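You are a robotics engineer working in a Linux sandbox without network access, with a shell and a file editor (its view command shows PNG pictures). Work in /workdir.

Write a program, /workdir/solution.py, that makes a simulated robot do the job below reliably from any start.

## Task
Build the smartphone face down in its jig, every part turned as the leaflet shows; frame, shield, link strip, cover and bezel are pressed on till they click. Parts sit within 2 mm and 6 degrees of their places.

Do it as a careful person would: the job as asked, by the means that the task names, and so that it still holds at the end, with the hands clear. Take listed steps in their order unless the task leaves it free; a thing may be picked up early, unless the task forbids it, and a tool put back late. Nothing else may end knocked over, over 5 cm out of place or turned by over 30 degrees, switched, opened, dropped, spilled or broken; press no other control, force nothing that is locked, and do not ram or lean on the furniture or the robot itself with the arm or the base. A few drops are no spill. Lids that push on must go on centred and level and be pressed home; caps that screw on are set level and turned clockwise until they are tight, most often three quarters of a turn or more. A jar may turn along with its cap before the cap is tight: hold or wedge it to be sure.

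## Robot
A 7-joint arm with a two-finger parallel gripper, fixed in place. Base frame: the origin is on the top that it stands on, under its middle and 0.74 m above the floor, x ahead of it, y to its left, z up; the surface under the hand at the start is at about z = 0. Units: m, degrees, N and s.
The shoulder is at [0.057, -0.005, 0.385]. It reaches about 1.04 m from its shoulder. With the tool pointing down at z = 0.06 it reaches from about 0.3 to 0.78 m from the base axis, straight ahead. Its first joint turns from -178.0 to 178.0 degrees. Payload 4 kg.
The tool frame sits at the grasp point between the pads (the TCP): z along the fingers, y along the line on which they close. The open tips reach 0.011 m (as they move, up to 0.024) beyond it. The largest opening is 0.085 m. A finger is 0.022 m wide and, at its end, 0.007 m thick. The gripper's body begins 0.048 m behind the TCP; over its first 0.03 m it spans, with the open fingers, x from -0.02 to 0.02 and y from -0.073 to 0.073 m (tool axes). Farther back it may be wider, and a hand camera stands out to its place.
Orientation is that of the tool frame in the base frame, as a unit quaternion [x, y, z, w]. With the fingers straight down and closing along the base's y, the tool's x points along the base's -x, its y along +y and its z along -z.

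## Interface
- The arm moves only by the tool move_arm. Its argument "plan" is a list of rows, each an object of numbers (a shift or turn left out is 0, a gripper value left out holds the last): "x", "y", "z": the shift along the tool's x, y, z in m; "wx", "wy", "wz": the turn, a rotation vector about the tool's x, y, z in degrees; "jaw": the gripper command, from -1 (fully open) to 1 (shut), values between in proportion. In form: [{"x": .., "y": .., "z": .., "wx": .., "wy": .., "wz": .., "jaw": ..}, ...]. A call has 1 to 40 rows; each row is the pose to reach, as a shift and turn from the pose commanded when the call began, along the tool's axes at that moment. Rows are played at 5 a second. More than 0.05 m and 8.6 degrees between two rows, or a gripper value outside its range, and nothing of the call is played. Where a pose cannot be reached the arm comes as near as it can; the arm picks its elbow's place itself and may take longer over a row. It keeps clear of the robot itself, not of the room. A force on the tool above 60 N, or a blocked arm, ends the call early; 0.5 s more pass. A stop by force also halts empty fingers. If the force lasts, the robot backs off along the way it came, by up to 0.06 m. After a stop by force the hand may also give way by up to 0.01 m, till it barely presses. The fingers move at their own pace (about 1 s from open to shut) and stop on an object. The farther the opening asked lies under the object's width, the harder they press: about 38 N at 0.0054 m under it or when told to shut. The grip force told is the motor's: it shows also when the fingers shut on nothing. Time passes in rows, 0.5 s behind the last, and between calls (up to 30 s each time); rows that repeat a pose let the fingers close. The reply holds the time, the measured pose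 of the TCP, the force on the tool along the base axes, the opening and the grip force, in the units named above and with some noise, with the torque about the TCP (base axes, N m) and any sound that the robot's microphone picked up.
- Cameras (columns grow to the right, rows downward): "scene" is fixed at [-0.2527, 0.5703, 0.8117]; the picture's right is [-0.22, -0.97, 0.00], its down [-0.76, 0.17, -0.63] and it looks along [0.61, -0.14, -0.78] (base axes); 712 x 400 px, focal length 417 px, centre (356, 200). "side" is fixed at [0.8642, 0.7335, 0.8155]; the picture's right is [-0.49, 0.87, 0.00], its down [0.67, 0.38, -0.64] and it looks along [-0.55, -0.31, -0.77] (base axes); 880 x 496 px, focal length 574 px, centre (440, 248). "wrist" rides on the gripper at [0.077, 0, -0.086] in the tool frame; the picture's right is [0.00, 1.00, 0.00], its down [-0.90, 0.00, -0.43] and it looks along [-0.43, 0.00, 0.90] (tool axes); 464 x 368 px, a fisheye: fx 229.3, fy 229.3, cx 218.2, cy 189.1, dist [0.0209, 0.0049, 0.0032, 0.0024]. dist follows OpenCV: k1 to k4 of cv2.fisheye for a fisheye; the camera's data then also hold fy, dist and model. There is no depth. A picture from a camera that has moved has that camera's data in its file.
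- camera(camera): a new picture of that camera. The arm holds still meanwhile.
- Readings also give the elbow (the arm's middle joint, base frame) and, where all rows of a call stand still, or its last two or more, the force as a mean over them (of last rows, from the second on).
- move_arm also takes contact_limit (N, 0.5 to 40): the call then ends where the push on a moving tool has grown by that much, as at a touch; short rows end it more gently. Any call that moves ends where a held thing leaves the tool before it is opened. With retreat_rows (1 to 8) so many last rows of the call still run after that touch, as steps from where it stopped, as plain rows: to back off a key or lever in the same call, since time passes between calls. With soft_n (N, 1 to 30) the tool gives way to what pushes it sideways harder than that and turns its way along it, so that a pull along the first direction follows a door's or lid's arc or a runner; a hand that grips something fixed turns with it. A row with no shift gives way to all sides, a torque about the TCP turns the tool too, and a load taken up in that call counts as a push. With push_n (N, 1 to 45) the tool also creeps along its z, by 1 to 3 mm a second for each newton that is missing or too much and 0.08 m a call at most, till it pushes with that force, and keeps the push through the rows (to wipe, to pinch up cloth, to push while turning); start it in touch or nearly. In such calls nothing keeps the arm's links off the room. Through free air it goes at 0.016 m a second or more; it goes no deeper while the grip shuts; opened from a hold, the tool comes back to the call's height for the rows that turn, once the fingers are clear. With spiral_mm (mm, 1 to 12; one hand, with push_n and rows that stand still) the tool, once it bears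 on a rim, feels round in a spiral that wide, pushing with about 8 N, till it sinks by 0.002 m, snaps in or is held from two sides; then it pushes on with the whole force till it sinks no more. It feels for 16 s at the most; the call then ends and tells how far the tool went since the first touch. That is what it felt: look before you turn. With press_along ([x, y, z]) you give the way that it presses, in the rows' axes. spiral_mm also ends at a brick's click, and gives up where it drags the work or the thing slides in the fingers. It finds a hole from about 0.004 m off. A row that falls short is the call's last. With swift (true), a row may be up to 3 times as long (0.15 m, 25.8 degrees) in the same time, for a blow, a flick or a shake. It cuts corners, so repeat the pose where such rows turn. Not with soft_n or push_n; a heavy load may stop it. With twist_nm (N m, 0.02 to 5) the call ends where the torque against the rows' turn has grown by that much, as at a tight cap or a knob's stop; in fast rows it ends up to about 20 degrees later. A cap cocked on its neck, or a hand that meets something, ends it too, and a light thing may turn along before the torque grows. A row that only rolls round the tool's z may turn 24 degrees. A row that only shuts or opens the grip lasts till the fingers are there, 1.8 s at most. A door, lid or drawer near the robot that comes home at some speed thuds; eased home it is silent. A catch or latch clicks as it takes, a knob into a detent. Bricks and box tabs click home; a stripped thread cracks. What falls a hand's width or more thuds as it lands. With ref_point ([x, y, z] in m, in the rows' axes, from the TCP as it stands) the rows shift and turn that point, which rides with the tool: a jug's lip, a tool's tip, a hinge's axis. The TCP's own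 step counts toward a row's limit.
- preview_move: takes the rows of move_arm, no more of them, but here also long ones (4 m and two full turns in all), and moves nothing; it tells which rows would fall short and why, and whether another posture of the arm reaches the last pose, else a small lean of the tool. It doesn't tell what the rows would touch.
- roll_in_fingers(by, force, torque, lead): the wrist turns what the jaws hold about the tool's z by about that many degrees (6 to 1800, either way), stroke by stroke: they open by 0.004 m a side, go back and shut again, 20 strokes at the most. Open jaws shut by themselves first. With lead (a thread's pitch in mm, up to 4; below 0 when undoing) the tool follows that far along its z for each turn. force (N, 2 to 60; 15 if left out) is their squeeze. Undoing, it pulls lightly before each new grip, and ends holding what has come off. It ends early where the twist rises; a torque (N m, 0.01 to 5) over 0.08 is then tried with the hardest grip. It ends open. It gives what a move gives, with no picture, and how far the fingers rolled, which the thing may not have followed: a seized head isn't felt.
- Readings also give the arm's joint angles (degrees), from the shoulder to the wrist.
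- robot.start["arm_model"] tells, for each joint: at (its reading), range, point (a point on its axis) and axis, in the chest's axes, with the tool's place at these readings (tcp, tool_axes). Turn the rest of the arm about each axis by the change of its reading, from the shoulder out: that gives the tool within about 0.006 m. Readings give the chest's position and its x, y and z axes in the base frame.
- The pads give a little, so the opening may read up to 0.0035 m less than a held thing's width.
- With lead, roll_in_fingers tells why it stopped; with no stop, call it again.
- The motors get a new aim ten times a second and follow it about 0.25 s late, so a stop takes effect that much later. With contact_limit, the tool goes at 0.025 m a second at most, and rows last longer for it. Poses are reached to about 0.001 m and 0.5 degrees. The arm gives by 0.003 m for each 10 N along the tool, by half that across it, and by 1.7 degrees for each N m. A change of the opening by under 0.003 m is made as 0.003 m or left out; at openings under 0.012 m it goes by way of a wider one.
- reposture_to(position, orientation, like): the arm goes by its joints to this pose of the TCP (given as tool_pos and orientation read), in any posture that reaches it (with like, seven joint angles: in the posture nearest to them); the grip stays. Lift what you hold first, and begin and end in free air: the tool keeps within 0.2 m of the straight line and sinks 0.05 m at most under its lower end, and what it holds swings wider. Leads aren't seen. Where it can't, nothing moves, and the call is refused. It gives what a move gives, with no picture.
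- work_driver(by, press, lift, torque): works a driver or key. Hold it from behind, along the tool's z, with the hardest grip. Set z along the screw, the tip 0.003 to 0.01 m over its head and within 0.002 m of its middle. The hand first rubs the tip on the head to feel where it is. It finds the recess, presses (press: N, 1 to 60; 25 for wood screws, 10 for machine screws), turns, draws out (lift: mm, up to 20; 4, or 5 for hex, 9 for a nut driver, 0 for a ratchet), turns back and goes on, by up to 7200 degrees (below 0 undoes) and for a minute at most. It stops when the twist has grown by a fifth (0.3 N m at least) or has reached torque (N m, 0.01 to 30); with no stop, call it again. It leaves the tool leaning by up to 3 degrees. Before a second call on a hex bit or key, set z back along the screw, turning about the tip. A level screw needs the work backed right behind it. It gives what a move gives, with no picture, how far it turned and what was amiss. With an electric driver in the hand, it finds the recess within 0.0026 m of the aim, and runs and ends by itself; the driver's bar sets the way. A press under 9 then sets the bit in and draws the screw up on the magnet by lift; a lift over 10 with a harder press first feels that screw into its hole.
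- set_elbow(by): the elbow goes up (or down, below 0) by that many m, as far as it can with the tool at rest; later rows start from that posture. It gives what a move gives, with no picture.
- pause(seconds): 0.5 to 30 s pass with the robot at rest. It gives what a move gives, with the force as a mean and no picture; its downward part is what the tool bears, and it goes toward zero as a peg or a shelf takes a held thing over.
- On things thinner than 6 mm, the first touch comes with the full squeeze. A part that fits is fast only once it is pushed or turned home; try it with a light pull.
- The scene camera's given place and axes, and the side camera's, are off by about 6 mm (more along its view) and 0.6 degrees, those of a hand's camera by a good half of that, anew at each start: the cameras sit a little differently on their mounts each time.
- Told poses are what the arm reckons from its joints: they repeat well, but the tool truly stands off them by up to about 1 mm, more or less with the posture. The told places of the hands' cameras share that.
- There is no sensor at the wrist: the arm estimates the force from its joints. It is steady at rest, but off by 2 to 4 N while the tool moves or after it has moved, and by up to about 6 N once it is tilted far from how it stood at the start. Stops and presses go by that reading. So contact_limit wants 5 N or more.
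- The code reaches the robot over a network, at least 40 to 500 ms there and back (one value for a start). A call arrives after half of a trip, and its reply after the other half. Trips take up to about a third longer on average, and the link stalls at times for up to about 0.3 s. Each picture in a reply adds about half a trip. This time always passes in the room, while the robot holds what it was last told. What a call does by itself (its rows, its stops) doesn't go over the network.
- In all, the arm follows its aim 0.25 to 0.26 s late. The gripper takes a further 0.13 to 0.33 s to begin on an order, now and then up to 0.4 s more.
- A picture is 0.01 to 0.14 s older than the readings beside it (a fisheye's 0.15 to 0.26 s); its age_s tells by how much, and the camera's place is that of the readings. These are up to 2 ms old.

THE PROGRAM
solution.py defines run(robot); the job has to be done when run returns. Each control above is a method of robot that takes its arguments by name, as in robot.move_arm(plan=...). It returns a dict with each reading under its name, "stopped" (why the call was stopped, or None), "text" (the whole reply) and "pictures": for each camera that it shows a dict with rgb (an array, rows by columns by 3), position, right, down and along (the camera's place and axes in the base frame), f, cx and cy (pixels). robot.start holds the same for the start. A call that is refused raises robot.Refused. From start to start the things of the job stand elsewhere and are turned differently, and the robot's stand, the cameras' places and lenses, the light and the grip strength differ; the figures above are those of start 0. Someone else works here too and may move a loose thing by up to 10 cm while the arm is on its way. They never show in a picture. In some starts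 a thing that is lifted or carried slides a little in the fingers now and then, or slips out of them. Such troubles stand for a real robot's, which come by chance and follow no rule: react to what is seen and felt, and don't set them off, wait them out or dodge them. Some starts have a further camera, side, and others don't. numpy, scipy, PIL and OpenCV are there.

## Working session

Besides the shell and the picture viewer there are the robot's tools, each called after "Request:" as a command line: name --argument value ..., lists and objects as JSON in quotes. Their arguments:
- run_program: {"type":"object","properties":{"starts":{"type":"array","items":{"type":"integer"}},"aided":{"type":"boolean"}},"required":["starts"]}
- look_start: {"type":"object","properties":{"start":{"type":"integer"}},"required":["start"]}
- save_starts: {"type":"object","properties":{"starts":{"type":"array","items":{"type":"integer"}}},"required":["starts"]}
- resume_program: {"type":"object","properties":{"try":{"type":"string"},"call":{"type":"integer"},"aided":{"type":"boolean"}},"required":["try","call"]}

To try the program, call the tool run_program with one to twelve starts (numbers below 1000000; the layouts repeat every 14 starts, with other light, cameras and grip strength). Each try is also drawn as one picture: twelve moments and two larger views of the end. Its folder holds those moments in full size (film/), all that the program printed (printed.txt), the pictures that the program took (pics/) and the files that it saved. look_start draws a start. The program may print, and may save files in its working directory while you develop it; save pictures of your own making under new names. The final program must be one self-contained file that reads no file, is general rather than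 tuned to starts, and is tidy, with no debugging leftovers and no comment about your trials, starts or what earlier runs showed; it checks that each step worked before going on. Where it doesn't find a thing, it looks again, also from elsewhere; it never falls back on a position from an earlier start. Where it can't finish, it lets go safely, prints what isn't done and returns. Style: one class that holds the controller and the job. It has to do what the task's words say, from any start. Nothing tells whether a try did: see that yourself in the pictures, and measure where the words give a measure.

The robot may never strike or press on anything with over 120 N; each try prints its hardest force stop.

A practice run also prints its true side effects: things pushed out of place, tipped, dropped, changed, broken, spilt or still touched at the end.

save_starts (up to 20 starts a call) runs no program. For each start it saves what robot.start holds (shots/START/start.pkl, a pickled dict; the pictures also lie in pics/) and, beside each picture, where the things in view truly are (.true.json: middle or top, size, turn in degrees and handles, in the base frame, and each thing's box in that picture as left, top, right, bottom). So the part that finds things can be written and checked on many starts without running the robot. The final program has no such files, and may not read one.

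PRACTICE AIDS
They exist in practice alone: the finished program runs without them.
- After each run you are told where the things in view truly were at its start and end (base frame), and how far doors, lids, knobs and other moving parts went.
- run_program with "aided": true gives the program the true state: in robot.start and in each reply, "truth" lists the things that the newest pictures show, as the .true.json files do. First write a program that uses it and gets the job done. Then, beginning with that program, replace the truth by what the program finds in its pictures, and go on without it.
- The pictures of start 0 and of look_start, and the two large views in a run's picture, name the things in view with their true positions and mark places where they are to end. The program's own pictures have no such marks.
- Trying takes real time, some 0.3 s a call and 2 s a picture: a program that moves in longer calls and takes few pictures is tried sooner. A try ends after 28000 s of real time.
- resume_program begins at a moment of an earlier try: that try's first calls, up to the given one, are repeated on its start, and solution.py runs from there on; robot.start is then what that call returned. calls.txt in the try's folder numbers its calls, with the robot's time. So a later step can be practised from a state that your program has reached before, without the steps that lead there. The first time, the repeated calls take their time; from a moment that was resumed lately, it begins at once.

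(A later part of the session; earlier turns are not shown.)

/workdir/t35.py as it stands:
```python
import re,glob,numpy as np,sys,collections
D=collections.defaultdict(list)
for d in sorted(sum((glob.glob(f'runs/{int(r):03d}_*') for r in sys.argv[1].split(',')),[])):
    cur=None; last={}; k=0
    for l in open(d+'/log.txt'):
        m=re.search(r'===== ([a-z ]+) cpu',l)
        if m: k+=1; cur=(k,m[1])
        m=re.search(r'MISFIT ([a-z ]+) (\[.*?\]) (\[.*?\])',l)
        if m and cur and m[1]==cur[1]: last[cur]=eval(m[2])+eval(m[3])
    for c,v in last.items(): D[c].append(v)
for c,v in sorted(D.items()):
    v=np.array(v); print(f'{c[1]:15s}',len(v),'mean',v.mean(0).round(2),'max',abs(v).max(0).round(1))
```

Request:
run_program --starts '[150,151,152,153,154,155,156,157,158,159,160,161]'

```text
start 150: the program ran to its end; ended at 1257 s after 899 calls; force stops 0; side effects: none; picture: runs/044_start150/film.png
truly, at the start (base frame, m): display panel middle [0.639, -0.136, 0.013], turned 143.0 degrees; black loudspeaker middle [0.344, 0.13, 0.014], turned 134.0 degrees; blue charging board middle [0.306, 0.169, 0.013], turned 134.0 degrees; vibration motor middle [0.354, 0.209, 0.014], turned 134.0 degrees; green main board middle [0.295, 0.091, 0.014], turned 134.0 degrees; white earpiece middle [0.456, 0.102, 0.014], turned 134.0 degrees; gold camera middle [0.422, 0.138, 0.014], turned 134.0 degrees; silver camera middle [0.388, 0.173, 0.015], turned 134.0 degrees; flat phone battery middle [0.431, 0.043, 0.011], turned 23.0 degrees; phone frame middle [0.736, -0.198, 0.015], turned -114.0 degrees; copper shield middle [0.245, 0.143, 0.012], turned 134.0 degrees; orange link strip middle [0.282, 0.234, 0.012], turned 134.0 degrees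; teal phone cover middle [0.787, -0.246, 0.009], turned 143.0 degrees; camera bezel middle [0.402, 0.089, 0.013], turned 134.0 degrees; blue parts tray middle [0.337, 0.137, 0.007], turned 134.0 degrees; phone jig middle [0.491, -0.06, 0.013], turned 135.0 degrees
truly, at the end (base frame, m): display panel middle [0.491, -0.06, 0.022], turned 135.0 degrees; black loudspeaker middle [0.541, -0.037, 0.028], turned 135.0 degrees; blue charging board middle [0.527, -0.023, 0.028], turned 135.0 degrees; vibration motor middle [0.514, -0.009, 0.029], turned 135.0 degrees; green main board middle [0.47, -0.081, 0.029], turned 135.0 degrees; white earpiece middle [0.466, -0.108, 0.028], turned 135.0 degrees; gold camera middle [0.453, -0.095, 0.029], turned 135.0 degrees; silver camera middle [0.441, -0.084, 0.029], turned 135.0 degrees; flat phone battery middle [0.501, -0.051, 0.028], turned 135.0 degrees; phone frame middle [0.491, -0.06, 0.025], turned 135.0 degrees; copper shield middle [0.481, -0.092, 0.032], turned 136.0 degrees; orange link strip middle [0.5, -0.05, 0.032], turned 136.0 degrees; teal phone cover middle [0.491, -0.06, 0.031], turned 135.0 degrees; camera bezel middle [0.447, -0.09, 0.037], turned 135.0 degrees; phone jig middle [0.491, -0.06, 0.013], turned 135.0 degrees; smartphone leaflet middle [0.293, -0.248, 0.133], turned 125.0 degrees
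the frame slipped out of the fingers; trying again
the phone is built

start 151: the program ran to its end; ended at 1180 s after 846 calls; force stops 0; side effects: none; picture: runs/044_start151/film.png
truly, at the start (base frame, m): display panel middle [0.556, -0.193, 0.013], turned -11.0 degrees; black loudspeaker middle [0.336, 0.137, 0.014], turned 131.0 degrees; blue charging board middle [0.301, 0.177, 0.013], turned 131.0 degrees; vibration motor middle [0.35, 0.215, 0.014], turned 131.0 degrees; green main board middle [0.286, 0.1, 0.014], turned 131.0 degrees; white earpiece middle [0.447, 0.103, 0.014], turned 131.0 degrees; gold camera middle [0.414, 0.141, 0.014], turned 131.0 degrees; silver camera middle [0.383, 0.177, 0.015], turned 131.0 degrees; flat phone battery middle [0.596, -0.094, 0.013], turned 124.0 degrees; phone frame middle [0.723, -0.198, 0.015], turned -45.0 degrees; copper shield middle [0.392, 0.123, 0.009], turned 34.0 degrees; orange link strip middle [0.28, 0.244, 0.012], turned 131.0 degrees; teal phone cover middle [0.782, -0.229, 0.009], turned 148.0 degrees; camera bezel middle [0.4, 0.1, 0.013], turned 128.0 degrees; phone jig middle [0.491, -0.06, 0.013], turned 135.0 degrees; blue parts tray middle [0.329, 0.144, 0.007], turned 131.0 degrees
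truly, at the end (base frame, m): display panel middle [0.491, -0.06, 0.022], turned 135.0 degrees; black loudspeaker middle [0.541, -0.037, 0.028], turned 135.0 degrees; blue charging board middle [0.527, -0.023, 0.028], turned 135.0 degrees; vibration motor middle [0.514, -0.01, 0.028], turned 135.0 degrees; green main board middle [0.471, -0.081, 0.029], turned 135.0 degrees; white earpiece middle [0.466, -0.108, 0.028], turned 135.0 degrees; gold camera middle [0.452, -0.095, 0.029], turned 136.0 degrees; silver camera middle [0.441, -0.084, 0.029], turned 135.0 degrees; flat phone battery middle [0.501, -0.05, 0.028], turned 135.0 degrees; phone frame middle [0.491, -0.06, 0.025], turned 135.0 degrees; copper shield middle [0.482, -0.092, 0.032], turned -46.0 degrees; orange link strip middle [0.5, -0.05, 0.032], turned 134.0 degrees; teal phone cover middle [0.491, -0.06, 0.031], turned 135.0 degrees; camera bezel middle [0.447, -0.09, 0.037], turned 135.0 degrees; phone jig middle [0.492, -0.06, 0.013], turned 135.0 degrees; smartphone leaflet middle [0.315, -0.253, 0.133], turned 132.0 degrees
looking for the shield
looking for the bezel
the phone is built

start 152: the program ran to its end; ended at 1099 s after 839 calls; force stops 0; side effects: none; picture: runs/044_start152/film.png
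truly, at the start (base frame, m): display panel middle [0.629, 0.308, 0.013], turned 178.0 degrees; black loudspeaker middle [0.251, 0.324, 0.014], turned 178.0 degrees; blue charging board middle [0.197, 0.326, 0.013], turned 178.0 degrees; vibration motor middle [0.203, 0.388, 0.014], turned 178.0 degrees; green main board middle [0.244, 0.262, 0.014], turned 178.0 degrees; white earpiece middle [0.351, 0.383, 0.014], turned 178.0 degrees; gold camera middle [0.301, 0.384, 0.014], turned 178.0 degrees; silver camera middle [0.253, 0.386, 0.015], turned 178.0 degrees; flat phone battery middle [0.579, 0.466, 0.002], turned -73.0 degrees; phone frame middle [0.727, 0.363, 0.013], turned 129.0 degrees; copper shield middle [0.171, 0.264, 0.012], turned 178.0 degrees; orange link strip middle [0.134, 0.356, 0.012], turned 178.0 degrees; teal phone cover middle [0.814, 0.299, 0.009], turned 177.0 degrees; camera bezel middle [0.322, 0.336, 0.013], turned 178.0 degrees; blue parts tray middle [0.241, 0.324, 0.007], turned 178.0 degrees; phone jig middle [0.49, 0.305, 0.013], turned 180.0 degrees
truly, at the end (base frame, m): display panel middle [0.49, 0.305, 0.022], turned 180.0 degrees; black loudspeaker middle [0.509, 0.356, 0.028], turned -179.0 degrees; blue charging board middle [0.489, 0.356, 0.028], turned 180.0 degrees; vibration motor middle [0.47, 0.356, 0.028], turned -180.0 degrees; green main board middle [0.49, 0.275, 0.029], turned 180.0 degrees; white earpiece middle [0.506, 0.253, 0.028], turned 180.0 degrees; gold camera middle [0.487, 0.253, 0.029], turned 180.0 degrees; silver camera middle [0.471, 0.253, 0.029], turned -180.0 degrees; flat phone battery middle [0.49, 0.318, 0.028], turned 180.0 degrees; phone frame middle [0.49, 0.305, 0.025], turned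 180.0 degrees; copper shield middle [0.505, 0.275, 0.032], turned 179.0 degrees; orange link strip middle [0.489, 0.318, 0.031], turned 179.0 degrees; teal phone cover middle [0.49, 0.305, 0.031], turned 180.0 degrees; camera bezel middle [0.479, 0.253, 0.037], turned 180.0 degrees; phone jig middle [0.49, 0.305, 0.013], turned -180.0 degrees; blue parts tray middle [0.726, 0.303, 0.006], turned 177.0 degrees
the phone is built

start 153: the program ran to its end; ended at 1655 s after 1024 calls; force stops 0; side effects: none; picture: runs/044_start153/film.png
truly, at the start (base frame, m): display panel middle [0.603, 0.403, 0.012], turned 17.0 degrees; black loudspeaker middle [0.193, 0.33, 0.014], turned -180.0 degrees; blue charging board middle [0.139, 0.33, 0.013], turned -180.0 degrees; vibration motor middle [0.143, 0.392, 0.014], turned -180.0 degrees; green main board middle [0.188, 0.268, 0.014], turned -180.0 degrees; white earpiece middle [0.291, 0.392, 0.014], turned -180.0 degrees; gold camera middle [0.241, 0.392, 0.014], turned -180.0 degrees; silver camera middle [0.193, 0.392, 0.015], turned -180.0 degrees; flat phone battery middle [-0.026, 0.356, 0.002], turned 132.0 degrees; phone frame middle [0.749, 0.286, 0.015], turned 155.0 degrees; copper shield middle [0.123, 0.282, 0.01], turned -52.0 degrees; orange link strip middle [0.075, 0.357, 0.012], turned -180.0 degrees; teal phone cover middle [0.799, 0.321, 0.009], turned -174.0 degrees; camera bezel middle [0.263, 0.344, 0.013], turned -180.0 degrees; phone jig middle [0.44, 0.305, 0.013], turned 180.0 degrees; blue parts tray middle [0.183, 0.33, 0.007], turned -180.0 degrees
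truly, at the end (base frame, m): display panel middle [0.44, 0.305, 0.022], turned -180.0 degrees; black loudspeaker middle [0.458, 0.356, 0.028], turned 180.0 degrees; blue charging board middle [0.439, 0.356, 0.028], turned -180.0 degrees; vibration motor middle [0.42, 0.356, 0.028], turned 180.0 degrees; green main board middle [0.44, 0.275, 0.029], turned 180.0 degrees; white earpiece middle [0.456, 0.253, 0.028], turned 180.0 degrees; gold camera middle [0.437, 0.253, 0.029], turned 180.0 degrees; silver camera middle [0.421, 0.253, 0.029], turned 180.0 degrees; flat phone battery middle [0.44, 0.318, 0.028], turned 180.0 degrees; phone frame middle [0.44, 0.305, 0.025], turned 180.0 degrees; copper shield middle [0.455, 0.275, 0.032], turned -1.0 degrees; orange link strip middle [0.439, 0.318, 0.032], turned -180.0 degrees; teal phone cover middle [0.44, 0.305, 0.031], turned 180.0 degrees; camera bezel middle [0.429, 0.253, 0.037], turned 179.0 degrees; phone jig middle [0.44, 0.305, 0.013], turned 180.0 degrees; smartphone leaflet middle [0.469, 0.026, 0.133], turned -174.0 degrees
the fingers missed the shield; trying again
the phone is built

start 154: the program ran to its end; ended at 1162 s after 886 calls; force stops 0; side effects: none; picture: runs/044_start154/film.png
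truly, at the start (base frame, m): display panel middle [0.196, 0.511, 0.007], turned -97.0 degrees; black loudspeaker middle [0.11, 0.375, 0.014], turned 180.0 degrees; blue charging board middle [0.056, 0.375, 0.013], turned 180.0 degrees; vibration motor middle [0.06, 0.437, 0.014], turned 180.0 degrees; green main board middle [0.105, 0.313, 0.014], turned 180.0 degrees; white earpiece middle [0.208, 0.437, 0.014], turned 180.0 degrees; gold camera middle [0.158, 0.437, 0.014], turned 180.0 degrees; silver camera middle [0.11, 0.437, 0.015], turned 180.0 degrees; flat phone battery middle [0.395, 0.505, 0.002], turned -87.0 degrees; phone frame middle [0.586, 0.417, 0.014], turned 108.0 degrees; copper shield middle [0.032, 0.313, 0.012], turned 180.0 degrees; orange link strip middle [-0.008, 0.403, 0.012], turned 180.0 degrees; teal phone cover middle [0.668, 0.354, 0.009], turned -176.0 degrees; camera bezel middle [0.18, 0.389, 0.013], turned 180.0 degrees; phone jig middle [0.34, 0.355, 0.013], turned 180.0 degrees; blue parts tray middle [0.1, 0.375, 0.007], turned 180.0 degrees
truly, at the end (base frame, m): display panel middle [0.34, 0.355, 0.022], turned 180.0 degrees; black loudspeaker middle [0.359, 0.407, 0.028], turned -180.0 degrees; blue charging board middle [0.339, 0.407, 0.028], turned -180.0 degrees; vibration motor middle [0.32, 0.407, 0.028], turned 180.0 degrees; green main board middle [0.341, 0.327, 0.029], turned -180.0 degrees; white earpiece middle [0.356, 0.304, 0.028], turned 180.0 degrees; gold camera middle [0.337, 0.304, 0.029], turned -180.0 degrees; silver camera middle [0.322, 0.304, 0.029], turned -180.0 degrees; flat phone battery middle [0.34, 0.37, 0.028], turned -180.0 degrees; phone frame middle [0.34, 0.355, 0.025], turned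 -180.0 degrees; copper shield middle [0.356, 0.327, 0.032], turned -1.0 degrees; orange link strip middle [0.339, 0.369, 0.032], turned -180.0 degrees; teal phone cover middle [0.34, 0.355, 0.031], turned 180.0 degrees; camera bezel middle [0.33, 0.303, 0.037], turned -180.0 degrees; phone jig middle [0.34, 0.355, 0.013], turned -180.0 degrees; smartphone leaflet middle [0.384, 0.065, 0.133], turned -166.0 degrees
the display slipped out of the fingers; trying again
the battery slipped out of the fingers; trying again
the shield slipped out of the fingers; trying again
looking for the shield
the phone is built

start 155: the program ran to its end; ended at 1250 s after 888 calls; force stops 0; side effects: none; picture: runs/044_start155/film.png
truly, at the start (base frame, m): display panel middle [0.569, 0.312, 0.013], turned 28.0 degrees; black loudspeaker middle [0.21, 0.325, 0.014], turned -180.0 degrees; blue charging board middle [0.156, 0.325, 0.013], turned -180.0 degrees; vibration motor middle [0.16, 0.387, 0.014], turned -180.0 degrees; green main board middle [0.205, 0.263, 0.014], turned -180.0 degrees; white earpiece middle [0.308, 0.387, 0.014], turned -180.0 degrees; gold camera middle [0.258, 0.387, 0.014], turned -180.0 degrees; silver camera middle [0.21, 0.387, 0.015], turned -180.0 degrees; flat phone battery middle [0.116, 0.445, 0.01], turned -111.0 degrees; phone frame middle [0.754, 0.4, 0.016], turned -25.0 degrees; copper shield middle [0.132, 0.263, 0.012], turned -180.0 degrees; orange link strip middle [0.092, 0.353, 0.012], turned -180.0 degrees; teal phone cover middle [0.779, 0.384, 0.009], turned -177.0 degrees; camera bezel middle [0.28, 0.339, 0.013], turned -180.0 degrees; blue parts tray middle [0.2, 0.325, 0.007], turned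 -180.0 degrees; phone jig middle [0.44, 0.305, 0.013], turned -180.0 degrees
truly, at the end (base frame, m): display panel middle [0.44, 0.305, 0.022], turned 180.0 degrees; black loudspeaker middle [0.459, 0.357, 0.028], turned -180.0 degrees; blue charging board middle [0.439, 0.357, 0.028], turned -180.0 degrees; vibration motor middle [0.421, 0.357, 0.028], turned 180.0 degrees; green main board middle [0.44, 0.276, 0.029], turned -180.0 degrees; white earpiece middle [0.456, 0.253, 0.028], turned 180.0 degrees; gold camera middle [0.437, 0.253, 0.029], turned 180.0 degrees; silver camera middle [0.421, 0.253, 0.029], turned 180.0 degrees; flat phone battery middle [0.44, 0.319, 0.028], turned 180.0 degrees; phone frame middle [0.44, 0.305, 0.025], turned 180.0 degrees; copper shield middle [0.456, 0.276, 0.032], turned 178.0 degrees; orange link strip middle [0.439, 0.319, 0.031], turned 180.0 degrees; teal phone cover middle [0.44, 0.305, 0.031], turned 180.0 degrees; camera bezel middle [0.43, 0.253, 0.037], turned -180.0 degrees; phone jig middle [0.44, 0.305, 0.013], turned 180.0 degrees; smartphone leaflet middle [0.493, 0.029, 0.133], turned 177.0 degrees
the battery slipped out of the fingers; trying again
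the fingers missed the shield; trying again
the phone is built

start 156: the program ran to its end; ended at 1451 s after 1008 calls; force stops 0; side effects: none; picture: runs/044_start156/film.png
truly, at the start (base frame, m): display panel middle [0.704, -0.203, 0.013], turned 104.0 degrees; black loudspeaker middle [0.408, 0.052, 0.014], turned 140.0 degrees; blue charging board middle [0.366, 0.086, 0.013], turned 140.0 degrees; vibration motor middle [0.408, 0.131, 0.014], turned 140.0 degrees; green main board middle [0.364, 0.007, 0.014], turned 140.0 degrees; white earpiece middle [0.523, 0.037, 0.014], turned 140.0 degrees; gold camera middle [0.484, 0.069, 0.014], turned 140.0 degrees; silver camera middle [0.447, 0.1, 0.015], turned 140.0 degrees; flat phone battery middle [0.438, 0.217, 0.002], turned -156.0 degrees; phone frame middle [0.823, -0.282, 0.015], turned 149.0 degrees; copper shield middle [0.427, -0.025, 0.012], turned -165.0 degrees; orange link strip middle [0.334, 0.148, 0.012], turned 140.0 degrees; teal phone cover middle [0.856, -0.34, 0.009], turned 149.0 degrees; camera bezel middle [0.47, 0.018, 0.013], turned 140.0 degrees; phone jig middle [0.562, -0.131, 0.013], turned 135.0 degrees; blue parts tray middle [0.4, 0.058, 0.007], turned 140.0 degrees
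truly, at the end (base frame, m): display panel middle [0.562, -0.131, 0.022], turned 135.0 degrees; black loudspeaker middle [0.612, -0.108, 0.028], turned 135.0 degrees; blue charging board middle [0.597, -0.094, 0.028], turned 135.0 degrees; vibration motor middle [0.584, -0.08, 0.028], turned 135.0 degrees; green main board middle [0.541, -0.151, 0.029], turned 135.0 degrees; white earpiece middle [0.536, -0.179, 0.028], turned 135.0 degrees; gold camera middle [0.523, -0.165, 0.029], turned 136.0 degrees; silver camera middle [0.512, -0.154, 0.029], turned 135.0 degrees; flat phone battery middle [0.572, -0.121, 0.028], turned 135.0 degrees; phone frame middle [0.562, -0.131, 0.025], turned 135.0 degrees; copper shield middle [0.552, -0.162, 0.032], turned 135.0 degrees; orange link strip middle [0.571, -0.12, 0.031], turned 136.0 degrees; teal phone cover middle [0.562, -0.131, 0.031], turned 135.0 degrees; camera bezel middle [0.518, -0.16, 0.037], turned 135.0 degrees; phone jig middle [0.562, -0.131, 0.013], turned 135.0 degrees; smartphone leaflet middle [0.333, -0.254, 0.133], turned 133.0 degrees
the battery slipped out of the fingers; trying again
the phone is built

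start 157: the program ran to its end; ended at 1353 s after 895 calls; force stops 1, the hardest at 60 N; side effects: none; picture: runs/044_start157/film.png
truly, at the start (base frame, m): display panel middle [0.68, -0.176, 0.013], turned -79.0 degrees; black loudspeaker middle [0.343, 0.046, 0.014], turned 135.0 degrees; blue charging board middle [0.305, 0.084, 0.013], turned 135.0 degrees; vibration motor middle [0.351, 0.125, 0.014], turned 135.0 degrees; green main board middle [0.296, 0.006, 0.014], turned 135.0 degrees; white earpiece middle [0.456, 0.021, 0.014], turned 135.0 degrees; gold camera middle [0.421, 0.056, 0.014], turned 135.0 degrees; silver camera middle [0.387, 0.09, 0.015], turned 135.0 degrees; flat phone battery middle [0.558, 0.059, 0.002], turned 177.0 degrees; phone frame middle [0.762, -0.3, 0.016], turned 130.0 degrees; copper shield middle [0.345, -0.033, 0.01], turned -148.0 degrees; orange link strip middle [0.279, 0.149, 0.012], turned 135.0 degrees; teal phone cover middle [0.775, -0.335, 0.009], turned 148.0 degrees; camera bezel middle [0.402, 0.007, 0.013], turned 135.0 degrees; blue parts tray middle [0.336, 0.053, 0.007], turned 135.0 degrees; phone jig middle [0.491, -0.131, 0.013], turned 135.0 degrees
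truly, at the end (base frame, m): display panel middle [0.491, -0.131, 0.022], turned 135.0 degrees; black loudspeaker middle [0.541, -0.108, 0.028], turned 135.0 degrees; blue charging board middle [0.527, -0.094, 0.028], turned 135.0 degrees; vibration motor middle [0.514, -0.08, 0.028], turned 134.0 degrees; green main board middle [0.47, -0.151, 0.029], turned 135.0 degrees; white earpiece middle [0.466, -0.179, 0.028], turned 135.0 degrees; gold camera middle [0.452, -0.165, 0.029], turned 135.0 degrees; silver camera middle [0.441, -0.154, 0.029], turned 135.0 degrees; flat phone battery middle [0.501, -0.121, 0.028], turned 135.0 degrees; phone frame middle [0.491, -0.131, 0.025], turned 135.0 degrees; copper shield middle [0.481, -0.162, 0.032], turned 133.0 degrees; orange link strip middle [0.5, -0.12, 0.031], turned 131.0 degrees; teal phone cover middle [0.491, -0.131, 0.031], turned 135.0 degrees; camera bezel middle [0.447, -0.16, 0.037], turned 135.0 degrees; phone jig middle [0.492, -0.131, 0.013], turned 135.0 degrees; blue parts tray middle [0.697, -0.287, 0.006], turned 148.0 degrees
the fingers missed the link strip; trying again
the phone is built

start 158: the program ran to its end; ended at 1517 s after 906 calls; force stops 0; side effects: none; picture: runs/044_start158/film.png
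truly, at the start (base frame, m): display panel middle [0.765, -0.184, 0.009], turned -54.0 degrees; black loudspeaker middle [0.414, 0.046, 0.014], turned 135.0 degrees; blue charging board middle [0.375, 0.084, 0.013], turned 135.0 degrees; vibration motor middle [0.422, 0.125, 0.014], turned 135.0 degrees; green main board middle [0.366, 0.006, 0.014], turned 135.0 degrees; white earpiece middle [0.527, 0.021, 0.014], turned 135.0 degrees; gold camera middle [0.491, 0.056, 0.014], turned 135.0 degrees; silver camera middle [0.457, 0.09, 0.015], turned 135.0 degrees; flat phone battery middle [0.579, 0.072, 0.008], turned -175.0 degrees; phone frame middle [0.726, -0.366, 0.013], turned 101.0 degrees; copper shield middle [0.315, 0.057, 0.012], turned 135.0 degrees; orange link strip middle [0.35, 0.149, 0.012], turned 135.0 degrees; teal phone cover middle [0.809, -0.419, 0.009], turned 134.0 degrees; camera bezel middle [0.473, 0.006, 0.013], turned 135.0 degrees; blue parts tray middle [0.407, 0.053, 0.007], turned 135.0 degrees; phone jig middle [0.562, -0.131, 0.013], turned 135.0 degrees
truly, at the end (base frame, m): display panel middle [0.563, -0.131, 0.022], turned 135.0 degrees; black loudspeaker middle [0.612, -0.108, 0.028], turned 135.0 degrees; blue charging board middle [0.599, -0.094, 0.028], turned 135.0 degrees; vibration motor middle [0.585, -0.081, 0.028], turned 135.0 degrees; green main board middle [0.542, -0.151, 0.029], turned 135.0 degrees; white earpiece middle [0.537, -0.179, 0.028], turned 135.0 degrees; gold camera middle [0.524, -0.165, 0.029], turned 135.0 degrees; silver camera middle [0.513, -0.154, 0.029], turned 135.0 degrees; flat phone battery middle [0.572, -0.121, 0.028], turned 135.0 degrees; phone frame middle [0.563, -0.131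, 0.025], turned 135.0 degrees; copper shield middle [0.553, -0.162, 0.032], turned 134.0 degrees; orange link strip middle [0.571, -0.12, 0.032], turned 135.0 degrees; teal phone cover middle [0.563, -0.131, 0.031], turned 135.0 degrees; camera bezel middle [0.518, -0.16, 0.037], turned 135.0 degrees; phone jig middle [0.562, -0.131, 0.013], turned 135.0 degrees; smartphone leaflet middle [0.332, -0.275, 0.133], turned 143.0 degrees
the phone is built

start 159: the program ran to its end; ended at 1652 s after 1007 calls; force stops 1, the hardest at 60 N; side effects: none; picture: runs/044_start159/film.png
truly, at the start (base frame, m): display panel middle [0.869, -0.302, 0.015], turned -179.0 degrees; black loudspeaker middle [0.412, 0.051, 0.014], turned 137.0 degrees; blue charging board middle [0.372, 0.088, 0.013], turned 137.0 degrees; vibration motor middle [0.417, 0.131, 0.014], turned 137.0 degrees; green main board middle [0.366, 0.009, 0.014], turned 137.0 degrees; white earpiece middle [0.526, 0.03, 0.014], turned 137.0 degrees; gold camera middle [0.489, 0.064, 0.014], turned 137.0 degrees; silver camera middle [0.454, 0.097, 0.015], turned 137.0 degrees; flat phone battery middle [0.395, 0.232, 0.01], turned -79.0 degrees; phone frame middle [0.728, -0.204, 0.013], turned -57.0 degrees; copper shield middle [0.312, 0.059, 0.012], turned 137.0 degrees; orange link strip middle [0.344, 0.152, 0.012], turned 137.0 degrees; teal phone cover middle [0.853, -0.3, 0.009], turned 156.0 degrees; camera bezel middle [0.473, 0.014, 0.013], turned 137.0 degrees; blue parts tray middle [0.405, 0.058, 0.007], turned 137.0 degrees; phone jig middle [0.562, -0.131, 0.013], turned 135.0 degrees
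truly, at the end (base frame, m): display panel middle [0.562, -0.131, 0.022], turned 135.0 degrees; black loudspeaker middle [0.612, -0.108, 0.028], turned 135.0 degrees; blue charging board middle [0.598, -0.094, 0.028], turned 135.0 degrees; vibration motor middle [0.584, -0.081, 0.028], turned 135.0 degrees; green main board middle [0.542, -0.152, 0.029], turned 135.0 degrees; white earpiece middle [0.537, -0.179, 0.028], turned 135.0 degrees; gold camera middle [0.523, -0.166, 0.029], turned 135.0 degrees; silver camera middle [0.512, -0.154, 0.029], turned 135.0 degrees; flat phone battery middle [0.572, -0.121, 0.028], turned 135.0 degrees; phone frame middle [0.562, -0.131, 0.025], turned 135.0 degrees; copper shield middle [0.552, -0.163, 0.032], turned 135.0 degrees; orange link strip middle [0.571, -0.121, 0.031], turned 136.0 degrees; teal phone cover middle [0.562, -0.131, 0.031], turned 135.0 degrees; camera bezel middle [0.518, -0.16, 0.037], turned 135.0 degrees; phone jig middle [0.562, -0.131, 0.013], turned 135.0 degrees; smartphone leaflet middle [0.356, -0.304, 0.133], turned 147.0 degrees
the phone is built

start 160: the program ran to its end; ended at 1300 s after 904 calls; force stops 0; side effects: none; picture: runs/044_start160/film.png
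truly, at the start (base frame, m): display panel middle [0.451, 0.46, 0.008], turned 61.0 degrees; black loudspeaker middle [0.151, 0.326, 0.014], turned 178.0 degrees; blue charging board middle [0.097, 0.327, 0.013], turned 178.0 degrees; vibration motor middle [0.103, 0.389, 0.014], turned 178.0 degrees; green main board middle [0.144, 0.264, 0.014], turned 178.0 degrees; white earpiece middle [0.251, 0.385, 0.014], turned 178.0 degrees; gold camera middle [0.201, 0.386, 0.014], turned 178.0 degrees; silver camera middle [0.153, 0.388, 0.015], turned 178.0 degrees; flat phone battery middle [0.347, 0.451, 0.002], turned 58.0 degrees; phone frame middle [0.599, 0.303, 0.013], turned 90.0 degrees; copper shield middle [0.203, 0.269, 0.009], turned 140.0 degrees; orange link strip middle [0.034, 0.357, 0.012], turned 178.0 degrees; teal phone cover middle [0.726, 0.336, 0.009], turned -178.0 degrees; camera bezel middle [0.221, 0.337, 0.013], turned 178.0 degrees; blue parts tray middle [0.141, 0.326, 0.007], turned 178.0 degrees; phone jig middle [0.39, 0.305, 0.013], turned 180.0 degrees
truly, at the end (base frame, m): display panel middle [0.39, 0.305, 0.022], turned -180.0 degrees; black loudspeaker middle [0.409, 0.357, 0.028], turned -180.0 degrees; blue charging board middle [0.389, 0.357, 0.028], turned 180.0 degrees; vibration motor middle [0.37, 0.357, 0.028], turned 180.0 degrees; green main board middle [0.39, 0.276, 0.029], turned -180.0 degrees; white earpiece middle [0.406, 0.253, 0.028], turned -180.0 degrees; gold camera middle [0.387, 0.253, 0.029], turned -180.0 degrees; silver camera middle [0.371, 0.254, 0.029], turned 180.0 degrees; flat phone battery middle [0.39, 0.319, 0.028], turned 180.0 degrees; phone frame middle [0.39, 0.305, 0.025], turned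 180.0 degrees; copper shield middle [0.406, 0.276, 0.032], turned 178.0 degrees; orange link strip middle [0.389, 0.319, 0.032], turned -180.0 degrees; teal phone cover middle [0.39, 0.305, 0.031], turned 180.0 degrees; camera bezel middle [0.38, 0.253, 0.037], turned 179.0 degrees; phone jig middle [0.39, 0.305, 0.013], turned -180.0 degrees; smartphone leaflet middle [0.391, 0.018, 0.133], turned 166.0 degrees
the phone is built

start 161: the program ran to its end; ended at 1461 s after 894 calls; force stops 0; side effects: none; picture: runs/044_start161/film.png
truly, at the start (base frame, m): display panel middle [0.582, 0.227, 0.013], turned 97.0 degrees; black loudspeaker middle [0.16, 0.325, 0.014], turned 180.0 degrees; blue charging board middle [0.106, 0.325, 0.013], turned 180.0 degrees; vibration motor middle [0.11, 0.387, 0.014], turned 180.0 degrees; green main board middle [0.155, 0.263, 0.014], turned 180.0 degrees; white earpiece middle [0.258, 0.387, 0.014], turned 180.0 degrees; gold camera middle [0.208, 0.387, 0.014], turned 180.0 degrees; silver camera middle [0.16, 0.387, 0.015], turned 180.0 degrees; flat phone battery middle [-0.017, 0.316, 0.01], turned 154.0 degrees; phone frame middle [0.669, 0.373, 0.014], turned -56.0 degrees; copper shield middle [0.082, 0.263, 0.012], turned 180.0 degrees; orange link strip middle [0.042, 0.353, 0.012], turned 180.0 degrees; teal phone cover middle [0.762, 0.343, 0.009], turned -172.0 degrees; camera bezel middle [0.23, 0.339, 0.013], turned 180.0 degrees; smartphone leaflet middle [0.423, 0.016, 0.133], turned 174.0 degrees; phone jig middle [0.39, 0.305, 0.013], turned 180.0 degrees
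truly, at the end (base frame, m): display panel middle [0.39, 0.305, 0.022], turned 180.0 degrees; black loudspeaker middle [0.409, 0.357, 0.028], turned -180.0 degrees; blue charging board middle [0.389, 0.357, 0.028], turned -180.0 degrees; vibration motor middle [0.37, 0.357, 0.028], turned -180.0 degrees; green main board middle [0.39, 0.276, 0.029], turned 180.0 degrees; white earpiece middle [0.406, 0.254, 0.028], turned -180.0 degrees; gold camera middle [0.387, 0.253, 0.029], turned 180.0 degrees; silver camera middle [0.371, 0.254, 0.029], turned -180.0 degrees; flat phone battery middle [0.39, 0.319, 0.028], turned -180.0 degrees; phone frame middle [0.39, 0.305, 0.025], turned -180.0 degrees; copper shield middle [0.406, 0.276, 0.032], turned 179.0 degrees; orange link strip middle [0.389, 0.319, 0.032], turned 179.0 degrees; teal phone cover middle [0.39, 0.305, 0.031], turned -180.0 degrees; camera bezel middle [0.38, 0.253, 0.037], turned 180.0 degrees; phone jig middle [0.39, 0.305, 0.013], turned -180.0 degrees; smartphone leaflet middle [0.423, 0.016, 0.133], turned 174.0 degrees
the phone is built
```

```bash
cd /workdir; ls runs/044_start157 | grep -v -E '^(v0|v1|ck_)' | head -20; python3 t35.py 44; grep -v refused runs/044_start157/log.txt | sed -n '/===== link strip/,/===== cover/p' | cut -c1-160
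```

```text
calls.txt
film
film.png
log.txt
pics
printed.txt
solution.py
trace.txt
display         12 mean [-0.15  0.1  -0.25  0.03  0.06 -0.09] max [0.7 0.8 0.7 0.3 0.7 0.4]
frame           12 mean [-0.03  0.15 -0.65  0.   -0.18 -0.37] max [0.6 1.6 1.5 0.3 0.9 0.8]
motor           12 mean [ 0.1   0.05 -0.09  0.27  0.02 -0.5 ] max [0.5 0.5 0.4 1.  5.  1.7]
charging board  12 mean [ 0.06 -0.08  0.1  -0.09  0.08  1.17] max [0.2 0.4 0.4 1.  1.9 2.2]
loudspeaker     12 mean [ 0.04  0.03  0.31 -0.17 -0.74  0.72] max [0.6 0.3 0.5 1.  6.4 3.2]
silver camera   12 mean [-0.03 -0.02 -0.13  0.04 -0.58  0.43] max [0.2 0.3 0.3 0.6 3.1 2. ]
gold camera     12 mean [ 0.31 -0.25 -0.07  0.03 -2.05 -0.82] max [0.6 0.6 0.7 1.  3.7 4.9]
earpiece        12 mean [-0.02 -0.22 -0.1  -0.19  0.18 -0.98] max [0.7 0.6 0.6 0.8 3.5 4.5]
battery         12 mean [ 0.03 -0.12  0.31  0.16  0.82 -0.58] max [0.3 0.5 1.2 0.9 2.5 2.1]
main board      12 mean [ 0.23 -0.16 -0.29 -0.09 -0.4  -0.67] max [1.2 1.3 1.  0.7 1.5 3.8]
shield          12 mean [-0.04 -0.02  0.78 -0.55  0.61 -0.33] max [0.6 0.3 1.4 1.9 1.8 3. ]
link strip      12 mean [ 0.17  0.31  1.22  0.34  1.76 -0.61] max [ 1.   0.8  2.2  2.9 10.4  1.9]
main board      12 mean [ 0.33 -0.01  0.25 -0.22 -1.71  2.84] max [0.5 0.7 0.7 0.8 2.8 4. ]
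cover           12 mean [-0.19 -0.55 -0.41 -0.1  -0.18  0.53] max [0.7 1.3 0.8 0.4 0.7 0.9]
bezel           12 mean [-0.23  0.11  0.03 -0.26 -0.16  0.34] max [ 0.6  0.8  0.6  1.7  1.6 10.1]
[597 t883.9] ===== link strip cpu 68
[605 t891.4] RATING main board 0.64 [498.09, -129.72, 31.14] [137.5, -0.0, -0.0] 
[605 t891.4] BOARD [-2.8 -2.1  0.2] [0.  0.  2.4]
[617 t918.4] RATING link strip 0.97 [279.76, 148.67, 11.79] [135.2, -0.0, -0.0] 
[619 t918.4] carry link strip 0.4 hardness 0 shove None
[619 t918.4] PLAN link strip [279.72, 148.65, 11.66] [135.2, -0.0, -0.0] hold [0.0, 0.0, 21.6] [90.0, 0.0, 0.0] cost 0.3519 width 0.0100 bite 0.0019
[624 t931.1] last look [0.12, 0.3, 0.0] [0.0, -0.0, -0.0] 0.9616386749779452
[627 t936.7] at grip [-0.1, 0.07, 0.06] [0.3, -0.3, -0.1]
[628 t938.0] closed [-0.1, -0.36, 0.06] [0.1, -0.0, -0.4] 0.0099 23.1 [-1.77  1.65  0.06]
[633 t945.8]    grip [-0.65, -0.37, 0.04] [-0.3, -0.0, -0.8] 0.56 1
[636 t948.9]    grip [-0.39, 0.79, 0.07] [0.1, -0.0, 1.1] 0.67 1
[637 t950.7] above rim 2.7 drop 0.0 [0.14, -0.0, 4.35] [0.1, -0.1, 0.0]
[639 t954.3] down [-0.15, -0.13, 0.65] [0.1, -0.1, 0.0] [-0.46  1.19  1.06]
[649 t965.4] RATING main board 0.67 [498.15, -129.89, 30.85] [137.8, -0.0, -0.0] 
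[649 t965.4] BOARD [-2.9 -2.4  0. ] [0.  0.  2.7]
[655 t972.4] RATING link strip 0.68 [526.34, -97.47, 36.94] [138.0, 0.0, -0.0] 
[655 t972.4] MISFIT link strip [-0.46, -0.15, 2.84] [-0.4, 1.4, -2.3] rise 4.5
[655 t972.4] MEND link strip 0
[655 t972.4] PLAN link strip [526.32, -97.07, 38.58] [138.3, 1.4, -2.3] hold [0.0, 0.0, 21.6] [90.0, 0.0, 0.0] cost 0.1355 width 0.0100 bite 0.0019
[659 t978.5] last look [-0.28, -0.62, 0.0] [-0.5, -0.0, 0.0] 0.8375062986106617
[661 t982.0] at grip [-0.26, 0.31, -0.12] [0.2, -0.0, 0.1]
[662 t983.8]   ! move_arm stopped in row 1: the held thing left the tool; the commanded pose is now the measured one ['stopped in row 1: the held thing left the
[664 t986.2] closed [-0.34, 0.37, -0.02] [0.2, -0.0, 0.1] 0.006 0.0 [-0.92  0.    1.64]
[665 t987.5] TROUBLE the fingers missed the link strip
[673 t996.4] RATING main board 0.65 [498.14, -130.59, 31.03] [133.8, 0.0, -0.0] 
[673 t996.4] BOARD [-3.4 -1.9  0.1] [ 0.   0.  -1.2]
[679 t1003.2] RATING link strip 0.59 [528.07, -100.42, 36.97] [130.9, -0.0, 0.0] 
[679 t1003.2] MISFIT link strip [0.01, 0.42, 1.63] [-2.9, -0.7, -0.7] rise 2.16
[696 t1036.6]   ! move_arm stopped in row 5: the force on the tool passed its limit at 60 N (the readings are from after the stop); the commanded pose is now th
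[696 t1036.6] pressed strip 26 [-2.2  0.7  2.4] [-2.11 -0.38 41.38] 1
[699 t1040.5] ===== main board cpu 75
[707 t1054.0] RATING main board 0.51 [495.76, -134.2, 31.09] [132.9, 0.0, 0.0] 
[707 t1054.0] carry main board 3.3 hardness 0 shove None
[707 t1054.0] PLAN main board [495.71, -134.24, 30.94] [132.9, 0.0, 0.0] hold [0.0, 0.0, 20.46] [90.0, 0.0, 0.0] cost 3.3149 width 0.0523 bite 0.0012
[711 t1060.6] last look [0.08, -0.54, -0.0] [1.2, 0.0, -0.0] 0.7875687433044485
[713 t1064.2] at grip [0.05, -0.26, -0.4] [-0.0, 0.1, -0.0]
[714 t1065.5] closed [0.26, -0.05, -0.4] [-0.0, 0.1, -0.0] 0.0525 14.5 [-1.07  0.81  1.35]
[719 t1070.3]    grip [-0.58, 0.05, -0.16] [-0.0, 0.1, -2.1] 0.47 9
[722 t1073.9]    grip [-0.37, -0.16, -0.04] [0.3, 0.0, -0.4] 0.59 1
[723 t1075.6] above rim 2.5 drop 2.3 [-0.32, -0.04, 4.19] [0.3, 0.1, -0.3]
[728 t1083.4] down [0.2, 0.09, 2.59] [-0.3, 0.4, -0.2] [-0.5   0.29  3.42]
[738 t1094.9] RATING main board 0.65 [471.12, -152.07, 26.69] [135.0, -0.0, 0.0] 
[738 t1094.9] MISFIT main board [0.23, 0.4, -0.71] [-0.5, -2.8, 3.4] rise 1.36
[738 t1094.9] ===== cover cpu 81
```

```bash
cd /workdir; for s in $(seq 150 161); do echo -n "$s: "; grep -E "=====|MEND|SLIDE|PUSH|TROUBLE|pressed strip" runs/044_start$s/log.txt | sed -E 's/^\[([0-9]+) t[0-9.]+\] //; s/===== ([a-z]+) ?([a-z]*) cpu.*/|\1/; s/MEND.*/M/; s/SLIDE.*/s/; s/PUSH.*/p/; s/TROUBLE None/./; s/TROUBLE.*/T/; s/pressed strip.*/P/' | tr '\n' ' '; echo; done
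```

```text
150: |display |frame T |motor |charging |loudspeaker |silver |gold |earpiece |battery M s |main |shield |link P |main |cover M s M s |bezel . 
151: |display |frame |motor |charging |loudspeaker |silver |gold |earpiece |battery |main |shield |link P |main |cover |bezel . 
152: |display |frame |motor |charging |loudspeaker |silver |gold |earpiece |battery |main |shield |link P |main |cover p |bezel . 
153: |display |frame |motor |charging |loudspeaker |silver |gold |earpiece |battery |main |shield T M M M |link P |main |cover p p |bezel . 
154: |display T |frame |motor |charging |loudspeaker |silver |gold M s |earpiece |battery T M s |main |shield T |link P |main |cover |bezel M s . 
155: |display |frame s |motor |charging |loudspeaker |silver |gold |earpiece |battery T |main |shield T |link P |main |cover |bezel . 
156: |display |frame s s |motor |charging |loudspeaker |silver |gold |earpiece |battery T M s |main |shield |link P |main |cover s p s p p p |bezel . 
157: |display |frame |motor |charging |loudspeaker |silver |gold |earpiece |battery |main |shield |link M T P |main |cover p p |bezel . 
158: |display |frame |motor |charging |loudspeaker |silver |gold |earpiece |battery |main |shield |link M P |main |cover p p s p |bezel . 
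159: |display s s |frame |motor |charging |loudspeaker |silver |gold |earpiece |battery |main |shield |link M P |main |cover s s p p p p |bezel . 
160: |display |frame |motor |charging |loudspeaker |silver |gold M s |earpiece |battery |main |shield |link P |main |cover |bezel . 
161: |display |frame |motor |charging |loudspeaker M s |silver |gold |earpiece |battery |main |shield |link M P |main |cover |bezel . 
```

```bash
cd /workdir; ls -la e_*.py | awk '{print $5,$8,$9}' | tr '\n' ';'; echo; for f in e_g.py e_g1.py e_g2.py e_g3.py; do echo "## $f"; head -c 1500 $f; done; for d in runs/02[3-9]_* runs/03[0-3]_*; do echo "$d $(grep -c snap $d/trace.txt 2>/dev/null)"; done | tr '\n' ';'
```

```text
3437 07:00 e_g.py;1650 21:40 e_g1.py;1382 21:46 e_g2.py;1956 21:54 e_g3.py;428 08:49 e_gold.py;1467 21:33 e_id.py;324 01:53 e_job.py;2182 04:27 e_r.py;402 21:10 e_survey.py;946 09:09 e_true.py;3123 23:39 e_x1.py;2163 23:49 e_x2.py;5013 00:20 e_x3.py;1658 01:03 e_x4.py;2797 01:25 e_x5.py;
## e_g.py
def trial(b,name,turn,lift,squeeze,pitch,play=PLAY):
    w,l=b.models[name]['shape'][0,2:4]; width=w if turn%2 else l
    hold=b.shifted(b.hold_pose(width,turn*np.pi/2,0,pitch*DEG),(0,0,lift*MM))
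    if abs(b.spin_of(b.poses[name]@hold)-b.joints[6])>1.7: hold=b.pose(turn=(0,0,np.pi))@hold
    b.open_to(width+play)
    b.glide(b.lifted(b.poses[name]@hold)) if np.linalg.norm(b.gap(b.tool,b.poses[name]@hold)[1])<.3 and np.linalg.norm(b.gap(b.tool,b.poses[name]@hold)[0])<.08 else b.travel(b.poses[name]@hold)
    v=b.picture(); pose,share=b.fit(name,b.poses[name],[v],(6,6,.02,.05,.05,6),(10,8,6,4,3,2,2))
    if share<.4: b.open_to(.085); b.locate(name); return
    b.place(name,pose); tool=pose@hold
    b.glide(b.shifted(tool,(0,0,.008)),step=.012); b.glide(tool,step=2*MM,rest=3)
    if lift>-1: b.settle(tool,.5*MM,1)
    z0=b.tool[2,3]-tool[2,3]+lift*MM; b.open_to(width-squeeze*MM); z1=b.tool[2,3]-tool[2,3]+lift*MM
    s=f'TRIAL {name} lift {lift} sq {squeeze} p {pitch} play {play*1e3:.0f} z0 {z0/MM:.2f} z1 {z1/MM:.2f} dW {(b.width-width)/MM:.1f} F {b.reply["gripper_force"]} Fz {b.force[2]:.1f}'
    if b.reply['gripper_force']<2: b.log(s,'MISS'); b.open_to(width+play); b.rise(); return
    a=b.aim; stage='lift'
    b.held,b.held_width,b.grip=name,b.width,np.linalg.inv(b.tool)@pose
    try:
        up=b.shifted(b.tool,(0,0,.006)); b.glide(up,step=.003); stage='shake'; F1=b.reply['gripper_force']
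        b.follow([up@b.pose(p) for p in [(.025,0,0),(-.025,0,0),(0,.025,0),(0,-.025,0),## e_g1.py
def run(robot):
    b=Dev.make(robot,STATE); b.calls=65
    try:
        b.glide(b.shifted(b.tool,(0,0,.04)),step=.01); b.open_to(.085)
        D=b.level(b.poses['display']); D[2,3]=0
        r,D,views=b.inspect('display',D); b.poses['display']=D; b.log('display',r,fmt(D))
        # tip heights on the free table
        P=b.pose((.305,.50,.06),(0,0,b.yaw_of(b.tool@FACE_DOWN)))@FACE_DOWN
        b.travel(P)
        for w in (.085,.068,.06,.052,.03,0):
            b.glide(P,step=.01); b.open_to(w)
            T=b.shifted(P,(0,0,-.06+b.tip_reach(w)))
            b.glide(b.shifted(T,(0,0,.004)),step=.01); b.glide(b.shifted(T,(0,0,-.006)),step=.6*MM,contact_limit=6)
            b.log('tip',b.width,round((b.tool[2,3]-b.table)*1e3,2),round(b.tip_reach(b.width)*1e3,2),b.force)
        b.glide(P,step=.01)
        b.open_to(.068)
        for sq in (1.5,3,4.5):
            tool=D@b.hold_pose(.06,np.pi/2,0,0,0); tool[2,3]=b.table+b.tip_reach(.06)+.3*MM
            b.travel(tool); b.glide(b.shifted(tool,(0,0,.008)),step=.012,rest=2); b.glide(tool,step=.002,rest=3); b.settle(tool)
            b.log('at',fmt(np.linalg.inv(tool)@b.tool)); b.picture()
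            b.open_to(.06-sq*MM); b.log('closed',sq,b.width,b.reply['gripper_force'],b.force,fmt(np.linalg.inv(tool)@b.tool)); b.picture()
            b.glide(b.shifted(b.aim,(0,0,.01)),step=.002,rest=2); b.log('lifted',b.width,b.reply['gripper_force'],b.force)
            v=b.picture()
            b.fit('display',b.shifted(D,(0,0,.01)),[v],(3,3## e_g2.py
def run(robot):
    b=Dev.make(robot,STATE)
    try:
        b.quiet=1; b.prepare(); b.quiet=0
        b.command('pause',seconds=.5); b.checkpoint('survey')
        b.locate('display')
        for lift,sq in ((-2,2),(-2,4),(-2,60),(.5,2),(.5,4),(1.5,2),(.5,60),(1.5,4)):
            D=b.poses['display']
            plan=b.plan_grip('display',b.seat_of('display')); turn,off=plan['way'][:2]
            b.log('PLAN',plan['way'],'test',lift,sq)
            tool=b.shifted(D@b.hold_pose(.06,turn*DEG,off*MM,0,0),(0,0,lift*MM))
            b.open_to(.068)
            b.travel(tool); b.glide(b.shifted(tool,(0,0,.008)),step=.012,rest=2); b.glide(tool,step=.002,rest=3); b.settle(tool)
            b.log('at',fmt(np.linalg.inv(tool)@b.tool))
            b.open_to(.06-sq*MM); b.log('closed',sq,b.width,b.reply['gripper_force'],b.force,fmt(np.linalg.inv(tool)@b.tool))
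            b.glide(b.shifted(b.aim,(0,0,.01)),step=.002,rest=2); b.log('lifted',b.width,b.reply['gripper_force'],b.force)
            v=b.picture()
            b.fit('display',b.shifted(D,(0,0,.01)),[v],(3,3,3,3,3,2))
            if b.width>.05: b.glide(b.shifted(b.aim,(0,0,-.01)),step=.002,rest=2)
            b.open_to(.068)
            b.glide(b.lifted(b.aim),step=.01)
            v=b.picture()
            b.poses['display'],_=b.fit('display',D,[v],(4,4,.1,.1,.1,4))
    except Exception: traceback.print_exc()
## e_g3.py
def test(b,name,turn,cases):
    b.open_to(.085); b.quiet=1; b.locate(name)
    x,y,W,L,_,flank=b.models[name]['shape'][0]; w=L if turn%180==0 else W
    D=b.level(b.poses[name]); b.log('=====',name,fmt(b.poses[name]))
    turn=min((turn,turn+180),key=lambda t:np.linalg.norm(b.gap(b.tool,D@b.hold_pose(w,t*DEG,0,0,0))[1]))
    b.open_to(w+.008); b.travel(D@b.hold_pose(w,turn*DEG,0,0,0))
    for lift,sq in cases:
        tool=b.shifted(D@b.hold_pose(w,turn*DEG,0,0,0),(0,0,lift*MM))
        b.glide(b.shifted(tool,(0,0,.008)),step=.012); b.glide(tool,step=.002,rest=3); b.settle(tool)
        at=np.round((np.linalg.inv(tool)@b.tool)[:3,3]*1e3,1).tolist()
        b.open_to(w-sq*MM); c=(b.width,b.reply['gripper_force'],b.force.tolist(),b.reply['stopped'])
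        G=np.linalg.inv(b.tool)@D
        b.glide(b.shifted(b.aim,(0,0,.008)),step=.002,rest=2); st=b.reply['stopped']; l=(b.width,b.reply['gripper_force'])
        v=b.picture(); b.held=name
        T,s=b.fit(name,b.tool@G,[v],(2,2,2,3,3,2)); b.held=None
        b.log('T',lift,sq,'at',at,'closed',c,'lifted',l,'LOST' if st else '',fmt(np.linalg.inv(b.tool@G)@T),round(s,2),v['id'])
        if not st: b.glide(b.shifted(b.aim,(0,0,-.0078)),step=.002,rest=2)
        b.open_to(w+.008)
        b.glide(b.shifted(tool,(0,0,.02)),step=.005)
        v=b.picture()
        D,s=b.fit(name,D,[v],(4,4,.05,.1,.1,6))
        if s<.4: b.log('gone',s); break
    b.glide(b.lifted(b.aim),step=.01)
def run(robot):
    b=Dev.make(robot,STATE)
    try:
  runs/023_start20 1;runs/023_start23 1;runs/023_start6 1;runs/023_start9 2;runs/025_start34 1;runs/025_start37 1;runs/025_start48 1;runs/025_start51 1;runs/025_start62 1;runs/025_start65 0;runs/025_start76 0;runs/025_start90 1;runs/026_start9 0;runs/027_start9 0;runs/028_start9 1;runs/033_start0 1;runs/033_start12 5;runs/033_start5 3;runs/033_start6 5;runs/033_start8 5;runs/033_start9 5;
```

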